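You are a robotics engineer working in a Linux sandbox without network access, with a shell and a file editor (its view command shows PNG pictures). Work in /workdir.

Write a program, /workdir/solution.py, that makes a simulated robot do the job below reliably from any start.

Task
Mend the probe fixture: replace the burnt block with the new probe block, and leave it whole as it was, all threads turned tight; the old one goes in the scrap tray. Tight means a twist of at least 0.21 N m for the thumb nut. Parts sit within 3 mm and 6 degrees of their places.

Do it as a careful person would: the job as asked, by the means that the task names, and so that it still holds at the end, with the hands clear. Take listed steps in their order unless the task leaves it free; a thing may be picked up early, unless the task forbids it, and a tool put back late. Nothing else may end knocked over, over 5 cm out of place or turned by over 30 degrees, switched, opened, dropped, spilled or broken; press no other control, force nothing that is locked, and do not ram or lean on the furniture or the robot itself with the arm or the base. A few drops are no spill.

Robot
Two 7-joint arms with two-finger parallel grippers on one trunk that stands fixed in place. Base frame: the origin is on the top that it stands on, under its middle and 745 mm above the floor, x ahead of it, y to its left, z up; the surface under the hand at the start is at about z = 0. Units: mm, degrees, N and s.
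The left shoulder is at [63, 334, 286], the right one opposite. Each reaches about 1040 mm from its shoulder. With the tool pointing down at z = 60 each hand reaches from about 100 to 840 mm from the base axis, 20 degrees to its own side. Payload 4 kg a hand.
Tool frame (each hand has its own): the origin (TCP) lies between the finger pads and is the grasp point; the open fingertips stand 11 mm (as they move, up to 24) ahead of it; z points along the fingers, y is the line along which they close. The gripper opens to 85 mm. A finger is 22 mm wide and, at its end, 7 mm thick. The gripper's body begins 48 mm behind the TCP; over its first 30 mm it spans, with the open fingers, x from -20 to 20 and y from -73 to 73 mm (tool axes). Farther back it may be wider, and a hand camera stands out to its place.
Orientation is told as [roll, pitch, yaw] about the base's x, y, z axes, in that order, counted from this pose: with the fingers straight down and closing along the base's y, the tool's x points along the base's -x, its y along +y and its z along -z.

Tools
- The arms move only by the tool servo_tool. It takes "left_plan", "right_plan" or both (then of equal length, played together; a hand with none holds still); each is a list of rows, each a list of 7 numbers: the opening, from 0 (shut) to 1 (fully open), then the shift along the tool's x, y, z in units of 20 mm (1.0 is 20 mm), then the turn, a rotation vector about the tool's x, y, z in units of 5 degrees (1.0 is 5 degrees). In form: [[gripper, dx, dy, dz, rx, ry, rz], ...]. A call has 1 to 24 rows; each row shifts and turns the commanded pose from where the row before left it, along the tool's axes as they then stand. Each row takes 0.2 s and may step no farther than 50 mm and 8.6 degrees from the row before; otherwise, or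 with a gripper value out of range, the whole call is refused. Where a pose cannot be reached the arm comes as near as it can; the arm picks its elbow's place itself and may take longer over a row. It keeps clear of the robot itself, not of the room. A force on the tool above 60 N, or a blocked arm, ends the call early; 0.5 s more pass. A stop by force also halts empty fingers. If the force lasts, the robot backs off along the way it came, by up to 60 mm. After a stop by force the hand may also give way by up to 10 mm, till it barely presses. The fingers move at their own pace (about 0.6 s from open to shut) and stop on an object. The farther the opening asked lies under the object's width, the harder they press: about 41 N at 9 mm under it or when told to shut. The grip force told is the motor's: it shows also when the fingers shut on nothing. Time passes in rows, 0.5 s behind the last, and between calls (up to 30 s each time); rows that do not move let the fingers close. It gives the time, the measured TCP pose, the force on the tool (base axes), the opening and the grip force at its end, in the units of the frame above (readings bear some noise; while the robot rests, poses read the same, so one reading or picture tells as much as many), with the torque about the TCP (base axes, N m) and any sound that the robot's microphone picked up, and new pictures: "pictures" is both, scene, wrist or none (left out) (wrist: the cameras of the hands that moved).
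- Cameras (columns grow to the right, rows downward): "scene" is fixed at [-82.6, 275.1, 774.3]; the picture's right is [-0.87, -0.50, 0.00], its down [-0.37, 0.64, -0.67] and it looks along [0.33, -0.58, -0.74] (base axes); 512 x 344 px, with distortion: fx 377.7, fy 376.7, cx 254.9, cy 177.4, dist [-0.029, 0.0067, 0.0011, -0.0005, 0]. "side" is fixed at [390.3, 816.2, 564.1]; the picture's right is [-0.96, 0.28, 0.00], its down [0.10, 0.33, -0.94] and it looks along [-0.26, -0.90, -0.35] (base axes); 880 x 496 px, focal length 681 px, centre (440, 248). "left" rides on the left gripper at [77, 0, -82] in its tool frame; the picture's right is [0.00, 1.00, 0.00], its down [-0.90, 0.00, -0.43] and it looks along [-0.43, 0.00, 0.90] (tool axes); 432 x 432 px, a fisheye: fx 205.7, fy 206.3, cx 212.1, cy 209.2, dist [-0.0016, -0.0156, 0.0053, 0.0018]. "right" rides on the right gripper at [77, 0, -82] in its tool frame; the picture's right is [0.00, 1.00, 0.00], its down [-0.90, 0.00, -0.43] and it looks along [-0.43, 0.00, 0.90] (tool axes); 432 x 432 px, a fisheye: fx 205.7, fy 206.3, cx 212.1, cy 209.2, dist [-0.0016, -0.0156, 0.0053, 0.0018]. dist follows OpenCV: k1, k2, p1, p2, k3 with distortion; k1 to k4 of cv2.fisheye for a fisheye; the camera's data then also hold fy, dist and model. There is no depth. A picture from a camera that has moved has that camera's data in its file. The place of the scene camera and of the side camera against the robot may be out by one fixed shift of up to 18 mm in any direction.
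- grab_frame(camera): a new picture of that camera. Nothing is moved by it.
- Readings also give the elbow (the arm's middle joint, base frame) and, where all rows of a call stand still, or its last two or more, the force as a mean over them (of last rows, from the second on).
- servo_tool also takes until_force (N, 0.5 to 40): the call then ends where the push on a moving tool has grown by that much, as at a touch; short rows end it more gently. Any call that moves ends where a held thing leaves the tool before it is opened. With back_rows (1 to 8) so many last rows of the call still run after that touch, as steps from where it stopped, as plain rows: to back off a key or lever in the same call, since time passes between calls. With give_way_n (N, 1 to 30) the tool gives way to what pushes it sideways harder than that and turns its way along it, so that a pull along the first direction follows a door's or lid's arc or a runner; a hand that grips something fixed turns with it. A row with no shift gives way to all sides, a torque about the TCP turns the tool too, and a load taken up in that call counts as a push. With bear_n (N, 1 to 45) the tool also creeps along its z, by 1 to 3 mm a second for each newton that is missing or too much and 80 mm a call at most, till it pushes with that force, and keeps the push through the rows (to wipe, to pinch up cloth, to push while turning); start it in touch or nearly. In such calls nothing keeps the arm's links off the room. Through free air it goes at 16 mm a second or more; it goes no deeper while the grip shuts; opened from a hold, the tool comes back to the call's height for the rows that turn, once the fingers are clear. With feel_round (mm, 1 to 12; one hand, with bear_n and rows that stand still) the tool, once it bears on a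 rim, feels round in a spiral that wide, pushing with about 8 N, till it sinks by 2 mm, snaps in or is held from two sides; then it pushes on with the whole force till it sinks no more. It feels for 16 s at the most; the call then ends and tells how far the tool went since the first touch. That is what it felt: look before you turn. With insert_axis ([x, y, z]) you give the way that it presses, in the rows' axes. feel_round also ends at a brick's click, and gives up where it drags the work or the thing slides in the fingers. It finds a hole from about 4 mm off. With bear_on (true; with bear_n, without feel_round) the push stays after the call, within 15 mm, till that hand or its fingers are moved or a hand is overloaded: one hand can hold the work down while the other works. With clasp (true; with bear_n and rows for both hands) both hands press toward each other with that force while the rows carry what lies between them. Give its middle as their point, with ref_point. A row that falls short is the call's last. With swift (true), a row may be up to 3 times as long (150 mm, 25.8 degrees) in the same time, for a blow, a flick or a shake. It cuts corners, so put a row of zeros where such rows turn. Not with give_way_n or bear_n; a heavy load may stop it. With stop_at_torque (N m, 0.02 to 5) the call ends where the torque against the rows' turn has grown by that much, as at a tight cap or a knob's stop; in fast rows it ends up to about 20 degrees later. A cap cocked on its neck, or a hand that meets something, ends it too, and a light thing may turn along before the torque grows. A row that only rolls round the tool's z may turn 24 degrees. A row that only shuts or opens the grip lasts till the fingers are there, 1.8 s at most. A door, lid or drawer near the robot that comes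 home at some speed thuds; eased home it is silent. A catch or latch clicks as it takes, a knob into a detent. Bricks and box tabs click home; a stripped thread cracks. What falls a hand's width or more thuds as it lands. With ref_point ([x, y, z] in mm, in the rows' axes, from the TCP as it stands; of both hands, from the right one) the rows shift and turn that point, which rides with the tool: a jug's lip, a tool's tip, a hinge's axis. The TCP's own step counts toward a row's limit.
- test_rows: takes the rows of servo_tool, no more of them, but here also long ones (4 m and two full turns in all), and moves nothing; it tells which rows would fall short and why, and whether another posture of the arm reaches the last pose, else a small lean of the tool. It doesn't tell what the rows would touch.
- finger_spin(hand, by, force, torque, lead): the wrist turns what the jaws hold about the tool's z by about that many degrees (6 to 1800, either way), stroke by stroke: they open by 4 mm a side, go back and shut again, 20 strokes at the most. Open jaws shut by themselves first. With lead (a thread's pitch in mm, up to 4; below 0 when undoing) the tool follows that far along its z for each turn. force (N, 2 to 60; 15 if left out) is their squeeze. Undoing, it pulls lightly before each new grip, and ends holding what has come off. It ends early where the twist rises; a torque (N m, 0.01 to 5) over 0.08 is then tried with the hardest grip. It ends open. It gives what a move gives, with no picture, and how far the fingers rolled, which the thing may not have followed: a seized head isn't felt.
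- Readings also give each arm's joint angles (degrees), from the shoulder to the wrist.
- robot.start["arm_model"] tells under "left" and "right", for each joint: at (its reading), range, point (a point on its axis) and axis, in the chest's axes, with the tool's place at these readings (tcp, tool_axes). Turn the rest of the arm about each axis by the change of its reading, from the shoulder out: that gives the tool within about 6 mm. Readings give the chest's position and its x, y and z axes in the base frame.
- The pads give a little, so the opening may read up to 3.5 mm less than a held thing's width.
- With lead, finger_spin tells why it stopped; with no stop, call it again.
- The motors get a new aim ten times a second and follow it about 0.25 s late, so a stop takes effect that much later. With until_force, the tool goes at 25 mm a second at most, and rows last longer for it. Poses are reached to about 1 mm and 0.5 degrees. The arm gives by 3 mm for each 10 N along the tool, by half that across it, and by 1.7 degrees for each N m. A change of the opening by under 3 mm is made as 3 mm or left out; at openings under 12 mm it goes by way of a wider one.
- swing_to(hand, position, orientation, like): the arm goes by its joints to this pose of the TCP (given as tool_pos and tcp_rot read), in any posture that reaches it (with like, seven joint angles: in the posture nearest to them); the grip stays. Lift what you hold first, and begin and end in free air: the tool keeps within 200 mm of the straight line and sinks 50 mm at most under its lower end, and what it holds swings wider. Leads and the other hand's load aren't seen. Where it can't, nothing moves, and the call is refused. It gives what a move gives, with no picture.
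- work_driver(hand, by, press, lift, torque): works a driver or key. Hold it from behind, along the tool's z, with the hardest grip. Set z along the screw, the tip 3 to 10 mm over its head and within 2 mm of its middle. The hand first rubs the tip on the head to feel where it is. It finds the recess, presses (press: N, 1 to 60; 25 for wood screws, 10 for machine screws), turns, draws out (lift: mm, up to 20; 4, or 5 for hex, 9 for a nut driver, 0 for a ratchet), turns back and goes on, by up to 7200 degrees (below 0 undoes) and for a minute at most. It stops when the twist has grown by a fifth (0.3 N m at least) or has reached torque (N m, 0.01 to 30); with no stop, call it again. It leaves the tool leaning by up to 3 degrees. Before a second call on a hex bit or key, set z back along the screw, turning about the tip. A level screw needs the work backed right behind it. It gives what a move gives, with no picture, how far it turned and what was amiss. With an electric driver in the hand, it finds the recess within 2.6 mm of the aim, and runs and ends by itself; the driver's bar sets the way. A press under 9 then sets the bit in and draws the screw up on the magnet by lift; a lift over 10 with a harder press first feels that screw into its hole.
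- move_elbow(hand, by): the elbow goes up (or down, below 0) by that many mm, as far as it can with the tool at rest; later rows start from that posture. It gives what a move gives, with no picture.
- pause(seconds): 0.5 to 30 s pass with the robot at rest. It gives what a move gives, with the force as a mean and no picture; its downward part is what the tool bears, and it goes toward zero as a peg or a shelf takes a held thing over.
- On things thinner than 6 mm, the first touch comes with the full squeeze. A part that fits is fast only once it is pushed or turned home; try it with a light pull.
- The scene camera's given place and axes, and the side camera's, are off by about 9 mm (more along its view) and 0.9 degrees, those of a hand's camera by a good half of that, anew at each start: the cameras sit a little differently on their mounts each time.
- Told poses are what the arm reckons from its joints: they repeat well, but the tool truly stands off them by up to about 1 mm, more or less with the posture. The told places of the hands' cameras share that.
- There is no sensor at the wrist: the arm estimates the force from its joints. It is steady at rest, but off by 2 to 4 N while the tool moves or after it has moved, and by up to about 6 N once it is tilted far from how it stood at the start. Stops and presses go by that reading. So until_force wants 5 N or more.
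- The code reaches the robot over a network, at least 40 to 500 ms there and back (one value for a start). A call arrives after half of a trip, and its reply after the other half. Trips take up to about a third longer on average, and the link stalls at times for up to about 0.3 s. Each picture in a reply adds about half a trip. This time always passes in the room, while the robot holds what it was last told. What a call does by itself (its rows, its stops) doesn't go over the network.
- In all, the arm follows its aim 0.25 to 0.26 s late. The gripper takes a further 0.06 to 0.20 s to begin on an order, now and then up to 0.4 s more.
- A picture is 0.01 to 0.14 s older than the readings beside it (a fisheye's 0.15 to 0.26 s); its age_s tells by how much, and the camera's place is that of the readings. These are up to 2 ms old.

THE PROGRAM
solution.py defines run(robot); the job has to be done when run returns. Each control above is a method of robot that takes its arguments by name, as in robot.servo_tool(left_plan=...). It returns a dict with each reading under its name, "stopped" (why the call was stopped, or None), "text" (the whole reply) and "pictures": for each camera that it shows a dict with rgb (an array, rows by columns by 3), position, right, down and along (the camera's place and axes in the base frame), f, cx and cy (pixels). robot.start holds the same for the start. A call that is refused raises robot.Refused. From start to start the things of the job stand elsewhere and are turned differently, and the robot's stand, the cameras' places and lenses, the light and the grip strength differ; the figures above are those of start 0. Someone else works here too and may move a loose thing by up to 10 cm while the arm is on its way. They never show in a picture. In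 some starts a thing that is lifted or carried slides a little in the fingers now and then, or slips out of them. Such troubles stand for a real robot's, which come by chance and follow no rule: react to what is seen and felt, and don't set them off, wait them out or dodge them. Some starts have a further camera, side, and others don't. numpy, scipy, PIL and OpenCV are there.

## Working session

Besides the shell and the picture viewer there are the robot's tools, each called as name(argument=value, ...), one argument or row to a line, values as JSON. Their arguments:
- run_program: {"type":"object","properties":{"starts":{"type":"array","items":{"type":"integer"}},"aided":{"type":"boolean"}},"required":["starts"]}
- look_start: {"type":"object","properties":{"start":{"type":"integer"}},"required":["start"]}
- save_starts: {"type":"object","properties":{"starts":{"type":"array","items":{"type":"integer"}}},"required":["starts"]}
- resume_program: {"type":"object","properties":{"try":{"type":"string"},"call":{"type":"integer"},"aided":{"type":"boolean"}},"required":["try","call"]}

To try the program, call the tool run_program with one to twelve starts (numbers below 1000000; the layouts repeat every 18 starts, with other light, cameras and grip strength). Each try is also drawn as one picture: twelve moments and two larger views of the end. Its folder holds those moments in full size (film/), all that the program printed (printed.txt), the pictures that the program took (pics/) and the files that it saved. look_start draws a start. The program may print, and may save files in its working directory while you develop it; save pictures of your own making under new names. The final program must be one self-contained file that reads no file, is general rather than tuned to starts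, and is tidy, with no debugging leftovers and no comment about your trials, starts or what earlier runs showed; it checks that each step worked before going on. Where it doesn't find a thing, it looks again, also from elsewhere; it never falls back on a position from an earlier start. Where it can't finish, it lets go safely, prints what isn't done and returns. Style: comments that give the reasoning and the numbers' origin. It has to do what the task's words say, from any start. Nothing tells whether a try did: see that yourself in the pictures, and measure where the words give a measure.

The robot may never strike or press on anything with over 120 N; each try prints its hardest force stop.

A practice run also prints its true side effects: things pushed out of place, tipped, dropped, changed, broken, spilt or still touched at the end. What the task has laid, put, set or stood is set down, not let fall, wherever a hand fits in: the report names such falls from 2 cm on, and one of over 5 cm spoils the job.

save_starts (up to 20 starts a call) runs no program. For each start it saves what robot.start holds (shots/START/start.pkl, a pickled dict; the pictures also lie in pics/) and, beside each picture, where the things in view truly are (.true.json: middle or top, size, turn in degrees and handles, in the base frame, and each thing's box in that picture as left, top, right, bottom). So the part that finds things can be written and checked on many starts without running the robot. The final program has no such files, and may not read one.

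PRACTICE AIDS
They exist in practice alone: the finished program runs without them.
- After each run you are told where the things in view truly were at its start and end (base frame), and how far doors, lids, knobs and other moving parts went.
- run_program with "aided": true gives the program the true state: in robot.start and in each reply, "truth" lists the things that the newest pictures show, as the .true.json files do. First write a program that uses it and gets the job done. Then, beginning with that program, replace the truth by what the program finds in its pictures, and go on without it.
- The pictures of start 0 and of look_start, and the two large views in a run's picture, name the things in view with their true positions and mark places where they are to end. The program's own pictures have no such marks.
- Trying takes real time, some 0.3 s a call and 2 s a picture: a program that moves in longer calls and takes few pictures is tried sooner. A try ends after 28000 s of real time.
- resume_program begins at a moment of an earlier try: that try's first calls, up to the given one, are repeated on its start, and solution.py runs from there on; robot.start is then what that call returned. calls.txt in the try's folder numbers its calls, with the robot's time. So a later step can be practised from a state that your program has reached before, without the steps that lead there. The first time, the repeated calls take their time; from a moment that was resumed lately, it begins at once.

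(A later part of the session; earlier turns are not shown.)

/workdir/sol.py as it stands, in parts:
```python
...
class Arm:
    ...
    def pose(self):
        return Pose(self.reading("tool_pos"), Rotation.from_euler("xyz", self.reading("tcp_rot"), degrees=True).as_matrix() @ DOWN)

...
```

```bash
        hover = self.above(tool, self.load(arm), self.room.heights(self.bodies()))
        keys = self.route(arm, hover, then=[tool])
        if keys:
            arm.follow(keys)
        return bool(keys)

    # -- Picking up

    def approach(self, thing, goal):
        """Chooses arm and grip, if possible one that serves the whole way, and hovers over the thing."""
        maps, choices = self.maps(thing), []
        arms = [self.worker] if thing.place == "fixture" else self.arms
        for arm in arms:
            if goal != "mat" and arm in self.able(thing, thing.place):
                choices += [(cost + 0.5 * (arm is not self.active), arm, grip, target)
                            for cost, grip, target in self.ways_home(arm, thing, thing.pose, thing.place, maps, 12)]
            # Setting the thing down on the way is dear, but better than a poor grip.
            efforts = sorted(((cost + self.effort(arm, thing, thing.pose @ grip, maps[thing.place]), grip)
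                              for cost, grip in self.grips(thing)), key=lambda option: option[0])
            detour = (2.5 if thing.home == "fixture" else 6) + 3 * thing.detours + 2 * (arm is not self.active)
            choices += [(cost + detour, arm, grip, None) for cost, grip in efforts[:10] if cost < np.inf]
        for _, arm, grip, target in sorted(choices, key=lambda choice: choice[0]):
            self.use(arm)
            arm.opening = thing.shape.size[1] + SPARE
            if target is not None and not self.can_carry(arm, thing, grip, target):
                continue
            if self.go_over(arm, thing.pose @ grip):
                thing.direct = target is not None
                return arm, grip
        raise Trouble(f"no hand reaches the {thing.name}")

    def can_carry(self, arm, thing, grip, target):
        """Asks the robot about the whole way from here to the thing and on to its target."""
        heights = self.room.heights(self.bodies(but=thing))
        points = np.vstack([hand_points(thing.shape.size[1]), grip.inverse()(thing.shape.hull)])
        source, goal = thing.pose @ grip, target @ grip
        hovers = [self.above(tool, points, heights) for tool in (source, goal)]
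        onward = next(self.routes(arm, *hovers, points, heights), None)
        return onward is not None and self.route(arm, hovers[0], then=[source, hovers[0], *onward, goal]) is not None

    def remeasure_fixture(self, view):
        """The arm errs by up to 1 mm with its posture, so the base is measured anew from each."""
        pose, agree = fit_pose([view], BASE, self.fixture, [1, 1, 0, 0, 0, 0.5], (3, 2))
        if agree > 0.5 and view.arm is self.worker:
            self.fixture = pose
            for thing in self.things:
                if thing.place == "fixture":
                    thing.pose = pose @ Pose([thing.stud, 0, thing.pose.p[2]], turn([0, 0, thing.pose.yaw - pose.yaw]) if thing.shape.disc
                                             else turn([0, 0, 180 * round((thing.pose.yaw - pose.yaw) / 180)]))

    def remeasure(self, thing, view):
        """Measures a thing on the mat from close by. False if it isn't where it was."""
        before = thing.pose
        sight = self.spot(thing, view, before.p, 20) or self.spot(thing, view, before.p, 140)
        if sight is None:
            thing.place = None
            return False
        self.note(thing, sight[0])
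        distance, angle = before.gap(thing.pose)
        return distance < 14 and angle < 8

    def holds(self, arm, thing):
        """The pads give, so the opening reads up to 3.5 less than the thing's width."""
        return -5.5 < arm.width - thing.shape.size[1] < 3

    def pick(self, thing, goal):
        arm, grip = self.approach(thing, goal)
        view = self.look(arm)
        if thing.place == "fixture":
            self.remeasure_fixture(view)
        elif not self.remeasure(thing, view):
            print(f"The {thing.name} has been moved.")
            return
        self.room.take_in(view, self.bodies())
        tool = thing.pose @ grip
        arm.settle(tool.at_height(arm.aim.p[2]))
        if arm.feel_to(tool.p[2], 10):
            raise Trouble(f"a finger met something on the way down to the {thing.name}")
        if thing.place == "mat":
            pose, agree = fit_pose([self.look(arm)], thing.shape, thing.pose, LEVEL)
            if agree < 0.35 or norm(pose.p - thing.pose.p) > 5:
                raise Trouble(f"the {thing.name} is no longer between the fingers")
        screwed = thing.shape is NUT and thing.place == "fixture"
        if screwed:
            self.unscrew(arm, thing)
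            grip = grip.spun(arm.pose.yaw - tool.yaw)
        else:
            arm.grip(thing.shape.size[1] - 12)  # 9 under the width gives the hardest squeeze
        if not self.holds(arm, thing):
            raise Trouble(f"the fingers closed to {arm.width:.0f} mm on the {thing.name}")
        # The fingers centre the thing and square it up; only its place along them is as seen.
        along = grip.R[:, 1] * np.dot(grip.R[:, 1], thing.pose.inverse()(arm.pose.p))
        thing.grip = Pose(thing.pose.inverse()(arm.pose.p) - along, grip.R)
        source, thing.place = thing.place, "hand"
        hover = self.above(arm.aim, self.load(arm), self.room.heights(self.bodies()))
        if source == "fixture" and arm.feel_to(arm.aim.p[2] + STUD_TOP + 2 - thing.pose.p[2], 15):
            arm.feel_to(tool.p[2] + thing.pose.p[2] - SEAT[thing.shape], TOUCH)
            arm.grip(thing.shape.size[1] + SPARE)
            thing.place = source
            raise Trouble(f"the {thing.name} does not come off its stud")
        arm.follow([hover])

    # -- Threads

    def stroke_range(self, arm):
        """How far the hand can roll on its stud, clockwise and anticlockwise of where it is.

        The span is a multiple of 30 degrees, so that the fingers meet the nut's twelve flats.
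        """
        heights, points = self.room.heights(self.bodies(fixture=False)), hand_points(NUT.size[1] + 14)
        limits = []
        for way in (-1, 1):
            angles = list(itertools.takewhile(
                lambda a: abs(arm.twist(arm.aim) + a) < 140 and self.room.clears(heights, points, [arm.aim.spun(a)]),
                range(way * 10, way * 181, way * 10)))
            limits.append(next((a for a in angles[::-1] if arm.reaches([arm.aim.spun(a / 2), arm.aim.spun(a)])), 0))
        span = min((limits[1] - limits[0]) // 30 * 30, 180)
        if span < 30:
            raise Trouble("the hand has no room to turn the nut")
        low = np.clip(-arm.twist(arm.aim) - span / 2, limits[0], limits[1] - span)
        return low, low + span

    def stroke(self, arm, angle, rise, squeeze, back=True, **options):
        """Shuts on the nut and turns it, then opens and turns back. Gives why it stopped, if it did."""
        arm.opening = NUT.size[1] - squeeze
        rows = arm.still() + arm.roll(angle, rise)
        if back:
            arm.opening = NUT.size[1] + 11
            rows += arm.still() + arm.roll(-angle)
        return arm.play(rows, **options)

    def unscrew(self, arm, nut):
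        """Turns a nut off its thread and ends holding it."""
        low, high = self.stroke_range(arm)
        arm.play(arm.roll(low))
        lead = NUT_PITCH / 360
        left = max(NUT_TRAVEL - (nut.pose.p[2] - SEAT[NUT]) / lead, 0) if nut.turned_on is None else nut.turned_on
        # A turn too many does no harm, as the free nut spins on the stud's tip.
        count = int(np.ceil((left + 250) / (high - low)))
        for i in range(count):
            rise = lead * np.clip(left - i * (high - low), 0, high - low)
            stopped = self.stroke(arm, high - low, rise, 14, back=i < count - 1)
            nut.pose = nut.pose.moved(rise * UP)
            if stopped:
                raise Trouble(stopped)

    def tighten(self, arm, centre, low, high):
        """A slow stroke with the hardest grip. Gives the angle at which the torque ended it, or None."""
        arm.grip(NUT.size[1] + 11)
        now = wrap(arm.pose.yaw - centre.yaw)
        start = now + (high - now) // 30 * 30
        arm.play(arm.roll(start - now))
        arm.settle(centre.spun(start).at_height(arm.aim.p[2]))
        arm.grip(0)
        stopped = arm.play(arm.roll(-min(60, start - low), step=3), stop_at_torque=TIGHT)
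        if stopped and "torque" not in stopped:
            raise Trouble(stopped)
        return wrap(centre.yaw + start - arm.pose.yaw) if stopped else None

    def screw_on(self, arm, nut):
        """Turns the nut, which is held on its stud's tip, down and tight."""
        centre = hand_down(*arm.aim.p, arm.aim.yaw)
        arm.follow([centre])
        low, high = self.stroke_range(arm)
        arm.play(arm.roll(high))  # turning backward first lets it drop into the thread's start
        nut.pose, nut.place = self.seat(nut).moved(NUT_TRAVEL * NUT_PITCH / 360 * UP), "fixture"
        lowest = SEAT[NUT] + TIP_GAP + fingertip(NUT.size[1] - 1)
        turned = 0
        while turned < 1.5 * NUT_TRAVEL:
            sink = np.clip(arm.aim.p[2] - lowest, 0, (high - low) * NUT_PITCH / 360 + (turned < 300))
            stopped = self.stroke(arm, low - high, -sink, 7, stop_at_torque=SNUG)
            if stopped and "torque" not in stopped:
                raise Trouble(stopped)
            turned += wrap(centre.yaw + high - arm.pose.yaw + 90) - 90 if False else (high - low if not stopped else (centre.yaw + high - arm.pose.yaw + 20) % 360 - 20)
            if stopped or turned > NUT_TRAVEL + 300:
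                # Twice, since one stop may be the reading's noise.
                tries = [self.tighten(arm, centre, low, high) for _ in range(2)]
                print("turned", turned, tries)
                arm.grip(NUT.size[1] + 11)
                if None not in tries and tries[1] < 25:
                    break
                arm.follow(arm.arc(arm.aim, centre.spun(high).at_height(arm.aim.p[2]), False))
        else:
            raise Trouble("the nut turns and turns without coming tight")
        if turned < NUT_TRAVEL - 450:
            raise Trouble(f"the nut jammed after {turned:.0f} degrees")
        nut.pose = self.seat(nut)

    # -- Putting down

    def measure_grip(self, arm, thing):
        """Measures how the thing sits in the fingers, where it may have slid. Gives the picture."""
        view = arm.look()
        if not self.holds(arm, thing):
            raise Trouble(f"the {thing.name} has slipped out")
        expected = view.tool @ thing.grip.inverse()
        spread = [4, 1, 1.5, 0, 0, 0] if thing.shape.disc else [6, 1.5, 3, 1, 5, 1.5]
        pose, agree = fit_pose([view], thing.shape, expected, spread)
        print("grip", thing.name, np.round((expected.inverse() @ pose).p, 1), np.round(turn_of((expected.inverse() @ pose).R), 1), round(agree, 2))
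        if agree > 0.5:
            thing.grip = pose.inverse() @ view.tool
        view.clear &= ~view.cover((view.tool @ thing.grip.inverse())(thing.shape.hull), 4)
        return view

    def underside(self, arm, thing):
        return (arm.pose @ thing.grip.inverse()).p[2]

    def let_go(self, arm, thing, place):
        thing.pose, thing.place = arm.pose @ thing.grip.inverse(), place
        thing.pose = flat(*thing.pose.p[:2], {"mat": 0, "tray": TRAY_FLOOR}.get(place, thing.pose.p[2]), thing.pose.yaw)
        arm.grip(thing.shape.size[1] + SPARE)

    def rise(self, arm):
        arm.follow([self.above(arm.aim, self.load(arm), self.room.heights(self.bodies()))])

    def lower_onto(self, arm, thing, target):
        """Lowers the held thing till it touches. Gives how far above the target that was."""
        tool = target @ thing.grip
        arm.settle(tool.at_height(arm.aim.p[2]))
        arm.feel_to(tool.p[2] - 4, TOUCH)
        return self.underside(arm, thing) - target.p[2]

    def set_aside(self, arm, thing):
        """Sets the held thing on bare mat, where an arm can take it home from."""
        maps = self.maps(thing)
        takers = self.able(thing, "mat")
        if not takers:
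            thing.unfit.clear()
            takers = self.able(thing, "mat")
        options = []
        for taker in takers:
            for cost, spot in self.spots(thing, {arm, taker})[:12]:
                onward = self.ways_home(taker, thing, spot, "mat", maps, 1)
                for spin in thing.shape.symmetry if onward else ():
                    tool = spot.spun(spin) @ thing.grip
                    total = cost + onward[0][0] + self.effort(arm, thing, tool, maps["mat"]) + abs(arm.twist(tool) - arm.twist(arm.aim)) / 200
                    options.append((total, spot.spun(spin)))
        options = [spot for cost, spot in sorted(options, key=lambda option: option[0]) if cost < np.inf]
        spot = next((spot for spot in options[:15] if self.go_over(arm, spot @ thing.grip)), None)
        if spot is None:
            raise Trouble(f"there is no room to set the {thing.name} down")
        self.measure_grip(arm, thing)
        if self.lower_onto(arm, thing, spot) > 4:
            raise Trouble(f"something lies where the {thing.name} was to go")
        self.let_go(arm, thing, "mat")
        thing.detours += 1
        self.rise(arm)
        self.remeasure(thing, self.look(arm))

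    def put_home(self, arm, thing):
        heights = self.maps(thing)[thing.home]
        options = sorted(((cost + self.effort(arm, thing, target @ thing.grip, heights)
                           + abs(arm.twist(target @ thing.grip) - arm.twist(arm.aim)) / 400, i)
                          for i, (cost, target) in enumerate(self.targets(thing))))
        index = next((i for cost, i in options[:8] if cost < np.inf
                      and self.go_over(arm, self.targets(thing)[i][1] @ thing.grip)), None)
        if index is None:
            thing.direct = False
            return
        view = self.measure_grip(arm, thing)
        if thing.home == "tray":
            if not self.remeasure(self.tray, view):
                print("The scrap tray has been moved.")
                return
            if self.lower_onto(arm, thing, self.targets(thing)[index][1]) > 6:
                raise Trouble("the burnt block did not get down to the tray's floor")
            self.let_go(arm, thing, "tray")
            self.rise(arm)
            return
        self.remeasure_fixture(view)
        target = self.targets(thing)[index][1]
        if thing.shape is NUT:
            target = target.moved(NUT_TRAVEL * NUT_PITCH / 360 * UP)
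        short = self.lower_onto(arm, thing, target)
        print("short", round(short, 1))
        if short > 2.5:  # it stands on a stud's tip or on the shoulder under it
            arm.play(arm.still(2), bear_n=8, feel_round=4)
            short = self.underside(arm, thing) - target.p[2]
            print("felt", round(short, 1))
        if short > 2.5:
            raise Trouble(f"the {thing.name} does not go down on its stud")
        if thing.shape is NUT:
            self.screw_on(arm, thing)
        else:
            self.let_go(arm, thing, "fixture")
            thing.pose = target
        self.rise(arm)
        self.look(arm)

    # -- The whole

    def back_off(self, thing):
        """After a trouble: takes stock of what the hand holds, and lifts it clear."""
        arm = self.active
        if thing.place == "hand" and not self.holds(arm, thing):
            thing.pose, thing.place = arm.pose @ thing.grip.inverse(), None
        if thing.place != "hand":
            arm.grip(thing.shape.size[1] + SPARE)
        self.rise(arm)

    def bring(self, thing, goal):
        """Gets a thing to the mat or its home, whatever befalls it on the way."""
        for _ in range(16):
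            if thing.place == goal:
                print(f"The {thing.name} is {'in' if goal == 'tray' else 'on'} the {goal}.")
                return
            try:
                if goal == "tray" and self.tray.place is None:
                    self.search(self.tray)
                elif thing.place is None:
                    self.search(thing)
                elif thing.place != "hand":
                    self.pick(thing, goal)
                elif thing.direct:
                    self.put_home(self.active, thing)
                else:
                    self.set_aside(self.active, thing)
            except Trouble as trouble:
                print(f"Trouble with the {thing.name}: {trouble}.")
                self.back_off(thing)
        raise Trouble(f"the {thing.name} could not be brought to the {goal}")

    def mend(self):
        self.survey()
        for thing in (*self.nuts, self.plate):
            self.bring(thing, "mat")
        for thing in (self.burnt, self.fresh, self.plate, *self.nuts):
            self.bring(thing, thing.home)
        self.retire(self.active)


def run(robot):
    job = Job(robot)
    try:
        job.mend()
        print("The fixture is mended.")
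    except Trouble as trouble:
        print(f"Not finished: {trouble}.")
E
python - <<'E'
s=open('/workdir/src/p2_shapes.py').read()
s=s.replace('''        self.unfit = set()    # arms''','''        self.direct = False   # whether that grip serves to take it home
        self.detours = 0      # how often it was set down on the way
        self.turned_on = None
        self.unfit = set()    # arms''')
open('/workdir/src/p2_shapes.py','w').write(s)
E
./build.sh
cat > spy.py <<'E'
import sys, time, pickle, builtins, traceback, numpy as np
class Spy:
    def __init__(s,robot):
        s.r=robot; s.start=robot.start; s.Refused=robot.Refused; s.f=open('log.txt','w'); s.n=0; s.t=0; s.truth={}
    def log(s,*a): s.f.write(' '.join(map(str,a))+'\n'); s.f.flush()
    def __getattr__(s,name):
        def call(**kw):
            s.n+=1; fr=[f.name for f in traceback.extract_stack()[:-1] if f.filename.endswith('sol.py') and not f.name.startswith('<') and f.name not in('__call__','run','mend','bring','play')]
            try: r=getattr(s.r,name)(**kw)
            except s.Refused as e: s.log(s.n,name,'REFUSED',e); raise
            h='left' if 'left_plan' in kw or 'left' in (kw.get('camera'),kw.get('hand')) else 'right'
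            o={k:v for k,v in kw.items() if not k.endswith('plan') and k not in('camera','hand','position','orientation','like')}
            if name=='test_rows':
                if 'every row' not in r['text']: s.log(s.n,'/'.join(fr),'TEST',r['text'][:130].replace('\n',' '))
            else:
                s.t=r.get('time',s.t)
                tr=''
                if 'truth' in r:
                    for t in r['truth']:
                        if 'centre' in t and name=='grab_frame' and t['name'][:5] in('thumb','guide','probe','burnt','scrap'):
                            tr+=f" {t['name'].split()[0]}{t['centre']}{t['yaw']:.0f}/{t['tilt']}".replace(', ',',').replace('.0,',',').replace('.0]',']')
                snd=[f'{k}={v}' for k,v in r.items() if 'sound' in k or 'heard' in k]
                s.log(s.n,s.t,'/'.join(fr),h[0],len(kw.get(h+'_plan',[])),o or '',r.get(h+'_tool_pos'),r.get(h+'_tcp_rot'),'F',r.get(h+'_wrist_force'),'Tz',r.get(h+'_ft_torque',[0,0,0])[2],'w',r.get(h+'_grip_width'),'STOP '+r['stopped'] if r['stopped'] else '',*snd,tr)
                if name=='grab_frame': pickle.dump((r['pictures'][h],{k:v for k,v in r.items() if k not in('pictures','text')}),open(f'v{s.n:03d}.pkl','wb'))
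            return r
        return call
def dev(robot,quiet=True,body=None):
    sys.path.insert(0,'/workdir'); import sol
    spy=Spy(robot); t0=time.time(); notes=[]
    def pr(*a):
        m=' '.join(map(str,a)); spy.log('##',m)
        if not quiet or m.startswith(('Trouble','Not','The fixture')) or 'moved' in m: notes.append(f'[{spy.n}] '+m[:150])
    sol.print=pr
    J=[]; init=sol.Job.__init__
    def i2(self,r): init(self,r); J.append(self)
    sol.Job.__init__=i2
    try: (body or sol.run)(spy)
    except Exception: spy.log(traceback.format_exc()); notes.append(traceback.format_exc()[-500:])
    j=J[0]; pickle.dump({a.name:a.mount for a in j.arms},open('mount.pkl','wb'))
    builtins.print('\n'.join(notes[:3]+notes[3:][-4:] if quiet else notes)); builtins.print('sim',spy.t,'real',round(time.time()-t0))
E
cat > solution.py <<'E'
import sys; sys.path.insert(0,'/workdir')
import spy
def run(robot): spy.dev(robot)
E
python -c "import sol"
```

```text
(no output)
```

run_program(
  starts=[0,4,9],
  aided=true,
)

```text
start 0: the program ran to its end; ended at 55 s after 57 calls; force stops 0; side effects: none; picture: runs/013_start0/film.png
truly, at the start (base frame, mm): probe block middle [124.0, -62.0, 15.0], turned -50.0 degrees; guide plate middle [177.0, -265.0, 45.0], turned -90.0 degrees; thumb nut middle [177.0, -203.0, 58.0], turned -90.0 degrees; thumb nut middle [177.0, -327.0, 58.0], turned -90.0 degrees; burnt block middle [177.0, -265.0, 39.0], turned -90.0 degrees; scrap tray top [133.0, -581.0, 4.0], turned -98.0 degrees; leaflet middle [453.0, -293.0, 133.0], turned -104.0 degrees; small probe carton middle [547.0, 155.0, 50.0], turned -86.0 degrees; small pin carton middle [537.0, -765.0, 50.0], turned -89.0 degrees; scrap tray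 middle [133.0, -581.0, 20.0], turned -98.0 degrees
truly, at the end (base frame, mm): probe block middle [124.0, -62.0, 15.0], turned -50.0 degrees; guide plate middle [177.0, -265.0, 45.0], turned -90.0 degrees; thumb nut middle [177.0, -203.0, 58.0], turned -90.0 degrees; thumb nut middle [177.0, -327.0, 58.0], turned -90.0 degrees; burnt block middle [177.0, -265.0, 39.0], turned -90.0 degrees; scrap tray top [133.0, -581.0, 4.0], turned -98.0 degrees; leaflet middle [453.0, -293.0, 133.0], turned -104.0 degrees
[39] Trouble with the thumb nut: no hand reaches the thumb nut.
[41] Trouble with the thumb nut: no hand reaches the thumb nut.
[43] Trouble with the thumb nut: no hand reaches the thumb nut.
[51] Trouble with the thumb nut: no hand reaches the thumb nut.
[53] Trouble with the thumb nut: no hand reaches the thumb nut.
[55] Trouble with the thumb nut: no hand reaches the thumb nut.
[57] Not finished: the arm fell short.
sim 55.3 real 35

start 4: the program ran to its end; ended at 681 s after 311 calls; force stops 0; side effects: none; picture: runs/013_start4/film.png
truly, at the start (base frame, mm): probe block middle [250.0, 361.0, 15.0], turned -3.0 degrees; guide plate middle [177.0, 135.0, 45.0], turned -90.0 degrees; thumb nut middle [177.0, 197.0, 58.0], turned -90.0 degrees; thumb nut middle [177.0, 73.0, 58.0], turned -90.0 degrees; burnt block middle [177.0, 135.0, 39.0], turned -90.0 degrees; scrap tray top [118.0, -132.0, 4.0], turned -93.0 degrees; leaflet middle [467.0, 78.0, 133.0], turned -102.0 degrees; small probe carton middle [547.0, 555.0, 50.0], turned -86.0 degrees; scrap tray middle [118.0, -132.0, 20.0], turned -93.0 degrees
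truly, at the end (base frame, mm): probe block middle [176.0, 136.0, 39.0], turned 90.0 degrees; guide plate middle [176.0, 135.0, 45.0], turned -90.0 degrees; thumb nut middle [177.0, 197.0, 58.0], turned -156.0 degrees; thumb nut middle [177.0, 73.0, 58.0], turned 148.0 degrees; burnt block middle [118.0, -122.0, 19.0], turned -93.0 degrees; scrap tray top [118.0, -132.0, 4.0], turned -93.0 degrees; small pin carton middle [537.0, -365.0, 50.0], turned -89.0 degrees; scrap tray middle [118.0, -132.0, 20.0], turned -93.0 degrees
[311] The fixture is mended.
sim 680.9 real 474

start 9: the program ran to its end; ended at 220 s after 91 calls; force stops 0; side effects: none; picture: runs/013_start9/film.png
truly, at the start (base frame, mm): probe block middle [73.0, 166.0, 15.0], turned 47.0 degrees; guide plate middle [127.0, -15.0, 45.0], turned -90.0 degrees; thumb nut middle [127.0, 47.0, 58.0], turned -90.0 degrees; thumb nut middle [127.0, -77.0, 58.0], turned -90.0 degrees; burnt block middle [127.0, -15.0, 39.0], turned -90.0 degrees; scrap tray top [212.0, -315.0, 4.0], turned -103.0 degrees; small pin carton middle [487.0, -515.0, 50.0], turned -89.0 degrees; leaflet middle [346.0, 55.0, 133.0], turned -103.0 degrees; scrap tray middle [212.0, -315.0, 20.0], turned -103.0 degrees
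truly, at the end (base frame, mm): probe block middle [73.0, 166.0, 15.0], turned 47.0 degrees; guide plate middle [127.0, -15.0, 45.0], turned -90.0 degrees; thumb nut middle [127.0, 47.0, 58.0], turned -90.0 degrees; thumb nut middle [16.0, -135.0, 8.0], turned -148.0 degrees; burnt block middle [127.0, -15.0, 39.0], turned -90.0 degrees; scrap tray top [212.0, -315.0, 4.0], turned -103.0 degrees
[59] Trouble with the thumb nut: no hand reaches the thumb nut.
[61] Trouble with the thumb nut: no hand reaches the thumb nut.
[63] Trouble with the thumb nut: no hand reaches the thumb nut.
[85] Trouble with the thumb nut: no hand reaches the thumb nut.
[87] Trouble with the thumb nut: no hand reaches the thumb nut.
[89] Trouble with the thumb nut: no hand reaches the thumb nut.
[91] Not finished: the thumb nut could not be brought to the mat.
sim 219.4 real 132
```

```bash
cd /workdir; cat > lg.sh <<'E'
#!/bin/bash
# lg.sh run_start from to [width]
awk -v a=$2 -v b=$3 '{ if ($1+0>0) n=$1+0; if (n>=a && n<=b) print }' /workdir/runs/$1/log.txt | sed 's/, /,/g; s/stopped in row//; s/(left hand)//; s/(right hand)//; s/; the commanded pose[a-zA-Z ,'"'"']*//; s/the force on the tool changed by as much as was asked/force/; s/hand would fall short//' | cut -c1-${4:-200}
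E
chmod +x lg.sh; ./lg.sh 013_start0 1 41 190; echo; ./lg.sh 013_start9 48 61
```

```text
1 5.7 survey/follow l 24  [304.1,273.1,369.6] [0.1,0.0,165.1] F [0.8,-1.5,0.1] Tz 0.16 w 85.2  
2 6.8 survey/follow l 3  [290.4,299.8,368.9] [0.2,0.0,-179.9] F [0.7,-1.8,1.4] Tz -0.08 w 85.2  
3 6.8 survey/look l 0  None None F None Tz 0 w None   probe[124,-62,15]-50/0 guide[177,-265,45]-90/0 thumb[177,-203,58]-90/0 thumb[177,-327,58]-90/0 burnt[177,-265,39]-90/0 scrap[133,-581,20
4 12.3 survey/follow r 24  [307.0,-321.1,366.8] [0.0,0.4,157.8] F [1.2,-0.3,-0.2] Tz 0.03 w 85.2  
5 13.7 survey/follow r 4  [290.1,-299.7,368.7] [-0.1,-0.2,-180.0] F [1.3,-0.1,0.1] Tz 0.03 w 85.2  
6 13.7 survey/look r 0  None None F None Tz 0 w None   probe[124,-62,15]-50/0 guide[177,-265,45]-90/0 thumb[177,-203,58]-90/0 thumb[177,-327,58]-90/0 burnt[177,-265,39]-90/0
8 15.4 survey/use/retire/follow r 2  [290.0,-299.9,369.6] [-0.1,-0.2,179.9] F [1.2,0.3,-0.2] Tz -0.05 w 85.2  
9 18.4 survey/use/park r 0  [156.1,-528.0,484.2] [-0.1,0.0,139.4] F [1.2,0.3,0.1] Tz -0.09 w 85.2  
11 22.6 survey/look_from/follow l 17  [207.0,-270.6,308.7] [-0.1,-0.2,103.5] F [-0.3,-2.3,-1.1] Tz 0.0 w 85.2  
12 22.6 survey/look_from/look/look l 0  None None F None Tz 0 w None   probe[124,-62,15]-50/0 guide[177,-265,45]-90/0 thumb[177,-203,58]-90/0 thumb[177,-327,58]-90/0 burnt[177,-265,39]-90/0 
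13 survey/look_from/route/reaches TEST left : row 2,3 (row 2: the arm would meet the other arm; short by 3.0 mm and 3.0 degrees; no clear posture r
14 survey/look_from/route/reaches TEST left : row 2,3 (row 2: the arm would meet the other arm; short by 3.0 mm and 3.0 degrees; no clear posture r
15 survey/look_from/route/reaches TEST left : row 3,4 (row 3: the arm would meet the other arm; short by 25.0 mm and 31.0 degrees; no clear posture
16 survey/look_from/route/reaches TEST left : row 3,4 (row 3: the arm would meet the other arm; short by 25.0 mm and 31.0 degrees; no clear posture
17 survey/look_from/route/reaches TEST left : row 2 (row 2: the arm would meet the other arm; short by 35.0 mm and 28.0 degrees; no clear posture re
18 survey/look_from/route/reaches TEST left : row 2 (row 2: the arm would meet the other arm; short by 35.0 mm and 28.0 degrees; no clear posture re
19 survey/look_from/route/reaches TEST left : row 2,3 (row 2: the arm would meet the other arm; short by 24.0 mm and 23.0 degrees; no clear posture
20 survey/look_from/route/reaches TEST left : row 2,3 (row 2: the arm would meet the other arm; short by 24.0 mm and 23.0 degrees; no clear posture
21 survey/look_from/route/reaches TEST left : row 2 (row 2: the arm would meet the other arm; short by 14.0 mm and 8.0 degrees; no clear posture rea
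22 survey/look_from/route/reaches TEST left : row 2 (row 2: the arm would meet the other arm; short by 14.0 mm and 8.0 degrees; no clear posture rea
23 survey/look_from/route/reaches TEST left : row 2,3 (row 2: the arm would meet the other arm; short by 9.0 mm and 6.0 degrees; no clear posture r
24 survey/look_from/route/reaches TEST left : row 2,3 (row 2: the arm would meet the other arm; short by 9.0 mm and 6.0 degrees; no clear posture r
25 survey/look_from/route/reaches TEST left : row 1 (row 1: the arm would meet the other arm; short by 5.0 mm and 1.0 degrees; no clear posture reac
26 survey/look_from/route/reaches TEST left : row 1 (row 1: the arm would meet the other arm; short by 5.0 mm and 1.0 degrees; no clear posture reac
27 survey/look_from/route/reaches TEST left : row 2 (row 2: the arm would meet the other arm; short by 20.0 mm and 0.0 degrees; no clear posture rea
28 survey/look_from/route/reaches TEST left : row 2 (row 2: the arm would meet the other arm; short by 20.0 mm and 0.0 degrees; no clear posture rea
30 27.3 survey/look_from/follow l 5  [177.9,-270.7,149.0] [0.1,0.0,90.6] F [0.4,-0.7,-0.8] Tz 0.07 w 85.2  
31 27.3 survey/look_from/look/look l 0  None None F None Tz 0 w None   probe[124,-62,15]-50/0 guide[177,-265,45]-90/0 thumb[177,-203,58]-90/0 thumb[177,-327,58]-90/0 burnt[177,-265,39]-90/0 
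32 survey/look_from/route/reaches TEST left : row 2 (row 2: the arm would meet the robot's body; short by 0.0 mm and 16.0 degrees; another posture o
33 survey/look_from/route/reaches TEST left : row 2 (row 2: the arm would meet the robot's body; short by 0.0 mm and 16.0 degrees; another posture o
35 30.9 survey/look_from/follow l 13  [177.8,-270.1,150.2] [0.0,0.1,140.6] F [0.4,-1.4,-0.3] Tz -0.08 w 85.2  
36 30.9 survey/look_from/look/look l 0  None None F None Tz 0 w None   probe[124,-62,15]-50/0 guide[177,-265,45]-90/0 thumb[177,-203,58]-90/0 thumb[177,-327,58]-90/0 burnt[177,-265,39]-90/0 
38 34.0 survey/look_from/follow l 11  [177.9,-271.2,169.9] [0.1,0.0,-144.2] F [-0.3,0.0,0.0] Tz -0.06 w 85.2  
39 34.0 survey/look_from/look/look l 0  None None F None Tz 0 w None   probe[124,-62,15]-50/0 guide[177,-265,45]-90/0 thumb[177,-203,58]-90/0 thumb[177,-327,58]-90/0 burnt[177,-265,39]-90/0 
## Trouble with the thumb nut: no hand reaches the thumb nut.
40 37.8 back_off/grip l 2  [177.9,-271.1,169.7] [0.0,0.0,-144.3] F [-0.2,0.1,0.2] Tz -0.07 w 52.4  
41 38.8 back_off/rise/follow l 2  [178.0,-270.7,194.9] [0.1,0.0,-144.3] F [-1.7,-1.0,-0.2] Tz -0.12 w 52.4  
## Trouble with the thumb nut: no hand reaches the thumb nut.

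48 143.6 pick/unscrew/stroke l 16  [126.9,-76.9,86.2] [-0.2,0.0,49.7] F [0.5,0.5,0.5] Tz 0.08 w 41.2  
49 146.8 pick/unscrew/stroke l 8  [126.8,-76.9,85.9] [0.1,0.1,-159.7] F [2.0,0.8,-0.2] Tz 0.01 w 29.3  
50 148.0 pick/feel_to l 2 {'until_force': 15} [126.6,-76.1,93.3] [0.1,0.1,-160.0] F [0.4,0.9,-1.8] Tz 0.01 w 29.3  
51 149.2 pick/follow l 2  [127.0,-76.7,111.3] [0.1,0.1,-160.0] F [1.0,0.3,-0.4] Tz 0.07 w 29.3  
53 152.8 set_aside/go_over/follow l 11  [15.8,-135.8,54.1] [0.2,0.0,140.5] F [1.0,1.0,-0.3] Tz 0.09 w 29.3  
54 152.8 set_aside/measure_grip/look l 0  None None F None Tz 0 w None   probe[73,166,15]47/0 guide[127,-15,45]-90/0 thumb[127,47,58]-90/0 thumb[16,-136,33]-148/0 burnt[127,-15,39]-90/0 scrap[212,-315
## grip thumb nut [ 0.3 -0.7 -0.6] [0. 0. 0.] 0.94
55 154.5 set_aside/lower_onto/settle/follow l 2  [15.9,-135.8,53.7] [0.3,0.0,140.5] F [0.9,0.9,-0.1] Tz 0.09 w 29.3  
56 157.2 set_aside/lower_onto/feel_to l 8 {'until_force': 6.0} [15.5,-135.4,28.3] [-0.2,0.2,140.5] F [0.0,0.4,0.8] Tz 0.29 w 29.3 STOP  8 : force
57 158.8 set_aside/let_go/grip l 2  [15.4,-135.4,28.2] [-0.2,0.2,140.5] F [0.0,-0.2,0.2] Tz 0.29 w 52.4  
58 160.2 set_aside/rise/follow l 2  [15.7,-135.5,53.4] [-0.2,0.2,140.5] F [0.1,0.6,0.4] Tz 0.09 w 52.4  
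59 160.2 set_aside/look/look l 0  None None F None Tz 0 w None   probe[73,166,15]47/0 guide[127,-15,45]-90/0 thumb[127,47,58]-90/0 thumb[16,-135,8]-148/0 burnt[127,-15,39]-90/0 scrap[212,-315,20]-103/
## The thumb nut is on the mat.
## Trouble with the thumb nut: no hand reaches the thumb nut.
60 163.3 back_off/grip l 2  [15.8,-135.5,53.6] [-0.2,0.2,140.5] F [0.1,0.4,0.5] Tz 0.09 w 52.4  
61 164.5 back_off/rise/follow l 2  [16.0,-135.6,78.5] [-0.1,0.2,140.5] F [0.0,0.0,0.4] Tz -0.03 w 52.4  
## Trouble with the thumb nut: no hand reaches the thumb nut.
```

```bash
cd /workdir; grep -n "##" runs/013_start4/log.txt | cut -c1-120; ./lg.sh 013_start4 270 311 210 | grep -v "stroke r" 
```

```text
42:## grip thumb nut [ 0.3 -0.2 -0.4] [0. 0. 0.] 1.0
49:## The thumb nut is on the mat.
74:## grip thumb nut [ 0.1  0.3 -0. ] [0. 0. 0.] 0.97
82:## The thumb nut is on the mat.
93:## grip guide plate [ 0.4 -0.2 -0.2] [-0.9  0.3 -0.2] 1.0
99:## The guide plate is on the mat.
109:## grip burnt block [ 0.  -0.1 -0.7] [ 0.6  0.5 -0.1] 0.84
115:## The burnt block is in the tray.
125:## grip probe block [ 0.3 -0.1 -0.2] [-0.3 -0.5 -0.3] 1.0
130:## short 24.9
132:## felt -0.5
136:## The probe block is on the fixture.
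146:## grip guide plate [ 0.5  0.2 -0. ] [ 0.1  0.8 -0. ] 1.0
149:## short 0.1
153:## The guide plate is on the fixture.
163:## grip thumb nut [-1.3 -0.1 -1.3] [0. 0. 0.] 0.83
167:## short -2.0
198:## turned 2373.281386584124 [np.float64(17.49965093290905), np.float64(28.799825466986192)]
212:## turned 2400.662424101157 [None, np.float64(5.800000000000011)]
230:## turned 2532.24346161819 [np.float64(24.399301866881444), np.float64(0.3005236032946641)]
234:## The thumb nut is on the fixture.
246:## grip thumb nut [ 1.6 -0.4  2.9] [0. 0. 0.] 0.72
249:## short 7.5
251:## felt 1.6
280:## turned 2230.950853593147 [np.float64(1.3006981426885318), None]
297:## turned 2248.1015326532797 [np.float64(7.499825467517837), np.float64(18.000349065495982)]
301:## The thumb nut is on the fixture.
303:## The fixture is mended.
278 632.4 put_home/screw_on/tighten/grip r 2  [178.5,196.9,75.6] [0.0,0.3,-83.1] F [-0.2,-0.1,-0.5] Tz -0.04 w 41.2  
279 633.8 put_home/screw_on/tighten r 3  [178.4,197.1,75.3] [0.1,0.3,-23.1] F [-0.8,-0.1,-0.9] Tz 0.09 w 41.2  
280 634.8 put_home/screw_on/tighten/settle/follow r 2  [179.3,197.9,75.5] [0.2,0.3,-23.2] F [-0.9,0.6,0.1] Tz -0.01 w 41.2  
281 635.8 put_home/screw_on/tighten/settle/follow r 2  [176.4,197.1,74.6] [0.0,-0.2,-23.2] F [-1.3,0.4,0.4] Tz -0.03 w 41.2  
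282 636.8 put_home/screw_on/tighten/settle/follow r 2  [178.2,197.2,74.5] [-0.1,-0.2,-23.2] F [-0.1,0.2,-0.1] Tz 0.03 w 41.2  
283 638.2 put_home/screw_on/tighten/grip r 2  [177.7,196.6,74.3] [-0.5,-0.1,-22.8] F [-0.6,-1.9,1.3] Tz 0.03 w 29.2  
284 639.2 put_home/screw_on/tighten r 20 {'stop_at_torque': 0.42} [177.5,196.6,74.3] [-0.4,-0.1,-24.4] F [-1.4,-1.2,-0.2] Tz -0.01 w 29.2 STOP  3 : the torque grew by the amount asked
285 640.4 put_home/screw_on/tighten/grip r 2  [177.8,196.7,74.8] [-0.4,-0.1,-24.4] F [0.7,-0.9,1.3] Tz 0.08 w 41.2  
286 641.1 put_home/screw_on/tighten r 1  [177.7,196.6,74.7] [-0.4,-0.2,-24.3] F [0.8,-0.8,1.5] Tz 0.08 w 40.9  
287 642.1 put_home/screw_on/tighten/settle/follow r 2  [178.2,197.3,74.4] [-0.4,-0.1,-24.4] F [-0.5,-0.8,-0.2] Tz 0.13 w 41.2  
288 643.1 put_home/screw_on/tighten/settle/follow r 2  [177.7,197.1,74.1] [0.2,0.2,-24.4] F [-0.1,-0.7,-0.7] Tz 0.04 w 40.9  
289 644.5 put_home/screw_on/tighten/grip r 2  [177.2,196.6,74.3] [0.1,0.2,-24.3] F [-0.2,-3.6,1.1] Tz 0.04 w 29.2  
290 651.5 put_home/screw_on/tighten r 20 {'stop_at_torque': 0.42} [177.3,197.9,73.7] [0.0,0.4,-83.6] F [0.1,-0.4,-0.8] Tz 0.37 w 28.8  
## turned 2230.950853593147 [np.float64(1.3006981426885318),None]
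291 653.1 put_home/screw_on/grip r 2  [177.3,197.9,73.7] [0.0,0.4,-84.2] F [-0.1,-0.4,-0.8] Tz 0.05 w 40.9  
292 655.9 put_home/screw_on/follow r 11  [176.1,197.0,74.4] [0.3,0.3,-11.8] F [-2.9,-1.3,-1.4] Tz -0.01 w 41.2  
294 658.5 put_home/screw_on/tighten/grip r 2  [177.4,197.2,74.9] [-0.1,0.1,-29.3] F [-0.8,3.3,2.9] Tz 0.06 w 41.2  
295 659.3 put_home/screw_on/tighten r 1  [177.5,197.2,74.9] [-0.1,0.1,-29.3] F [-0.7,3.3,3.0] Tz 0.04 w 41.2  
296 660.3 put_home/screw_on/tighten/settle/follow r 2  [177.5,197.3,75.0] [-0.2,0.0,-29.3] F [-0.7,2.7,2.9] Tz 0.05 w 41.2  
297 661.3 put_home/screw_on/tighten/settle/follow r 2  [177.5,197.4,74.5] [-0.2,0.0,-29.3] F [-0.9,2.2,3.7] Tz 0.04 w 41.2  
298 662.3 put_home/screw_on/tighten/settle/follow r 2  [177.7,197.2,72.1] [0.2,-0.1,-29.3] F [-0.7,2.6,1.2] Tz 0.02 w 41.2  
299 663.7 put_home/screw_on/tighten/grip r 2  [177.0,196.8,73.5] [0.2,-0.1,-29.1] F [-1.3,-1.8,3.0] Tz 0.03 w 29.2  
300 665.4 put_home/screw_on/tighten r 20 {'stop_at_torque': 0.42} [177.1,196.8,73.4] [0.1,-0.2,-36.8] F [0.0,-0.3,-0.4] Tz 0.05 w 29.2 STOP  4 : the torque grew by the amount asked
301 666.6 put_home/screw_on/tighten/grip r 2  [177.1,196.8,73.3] [0.1,-0.2,-36.7] F [-0.5,-0.8,-1.5] Tz 0.02 w 41.2  
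302 667.4 put_home/screw_on/tighten r 1  [177.1,196.8,73.4] [0.1,-0.2,-36.7] F [-0.4,-0.8,-1.6] Tz 0.02 w 41.2  
303 668.4 put_home/screw_on/tighten/settle/follow r 2  [177.6,197.4,73.5] [0.1,-0.1,-36.2] F [-0.1,-0.3,-1.5] Tz -0.01 w 40.9  
304 669.3 put_home/screw_on/tighten/settle/follow r 2  [177.5,197.4,73.4] [0.1,-0.2,-36.7] F [-1.0,0.0,-2.4] Tz 0.03 w 40.9  
305 670.7 put_home/screw_on/tighten/grip r 2  [177.6,196.4,73.8] [0.0,0.3,-36.6] F [-1.6,-3.3,-1.4] Tz 0.13 w 29.2  
306 673.6 put_home/screw_on/tighten r 20 {'stop_at_torque': 0.42} [177.1,197.0,73.6] [0.0,-0.1,-54.7] F [-1.4,-0.2,-0.3] Tz 0.0 w 29.2 STOP  8 : the torque grew by the amount asked
## turned 2248.1015326532797 [np.float64(7.499825467517837),np.float64(18.000349065495982)]
307 674.8 put_home/screw_on/grip r 2  [177.1,197.0,73.6] [0.0,-0.1,-54.6] F [-0.6,0.3,-0.5] Tz 0.08 w 41.2  
308 675.8 put_home/rise/follow r 2  [177.7,196.9,103.2] [0.0,0.0,-54.6] F [0.2,-0.3,-0.4] Tz 0.05 w 41.2  
309 675.8 put_home/look/look r 0  None None F None Tz 0 w None   probe[176,136,39]90/0 guide[176,135,45]-90/0 thumb[177,197,58]-156/0 thumb[177,73,58]148/0 burnt[118,-122,19]-93/0 scrap[118,-132,20]-93/0
## The thumb nut is on the fixture.
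311 680.9 retire/follow r 21  [291.4,-299.9,370.8] [0.2,-0.2,-179.9] F [-1.3,-0.2,-0.2] Tz 0.03 w 41.2  
## The fixture is mended.
```

```bash
cd /workdir && ls && wc -l src/*.py spy.py
```

```text
__pycache__
build.sh
cl.sh
devlib.py
kin.py
lg.sh
mont.py
pics
runs
shots
sol.py
solution.py
spy.py
src
start0
tabl.py
tv.py
  115 src/p1_geom.py
  100 src/p2_shapes.py
  179 src/p3_vision.py
   85 src/p4_room.py
  179 src/p5_arm.py
  210 src/p6_bench.py
  420 src/p7_job.py
   40 spy.py
 1328 total
```

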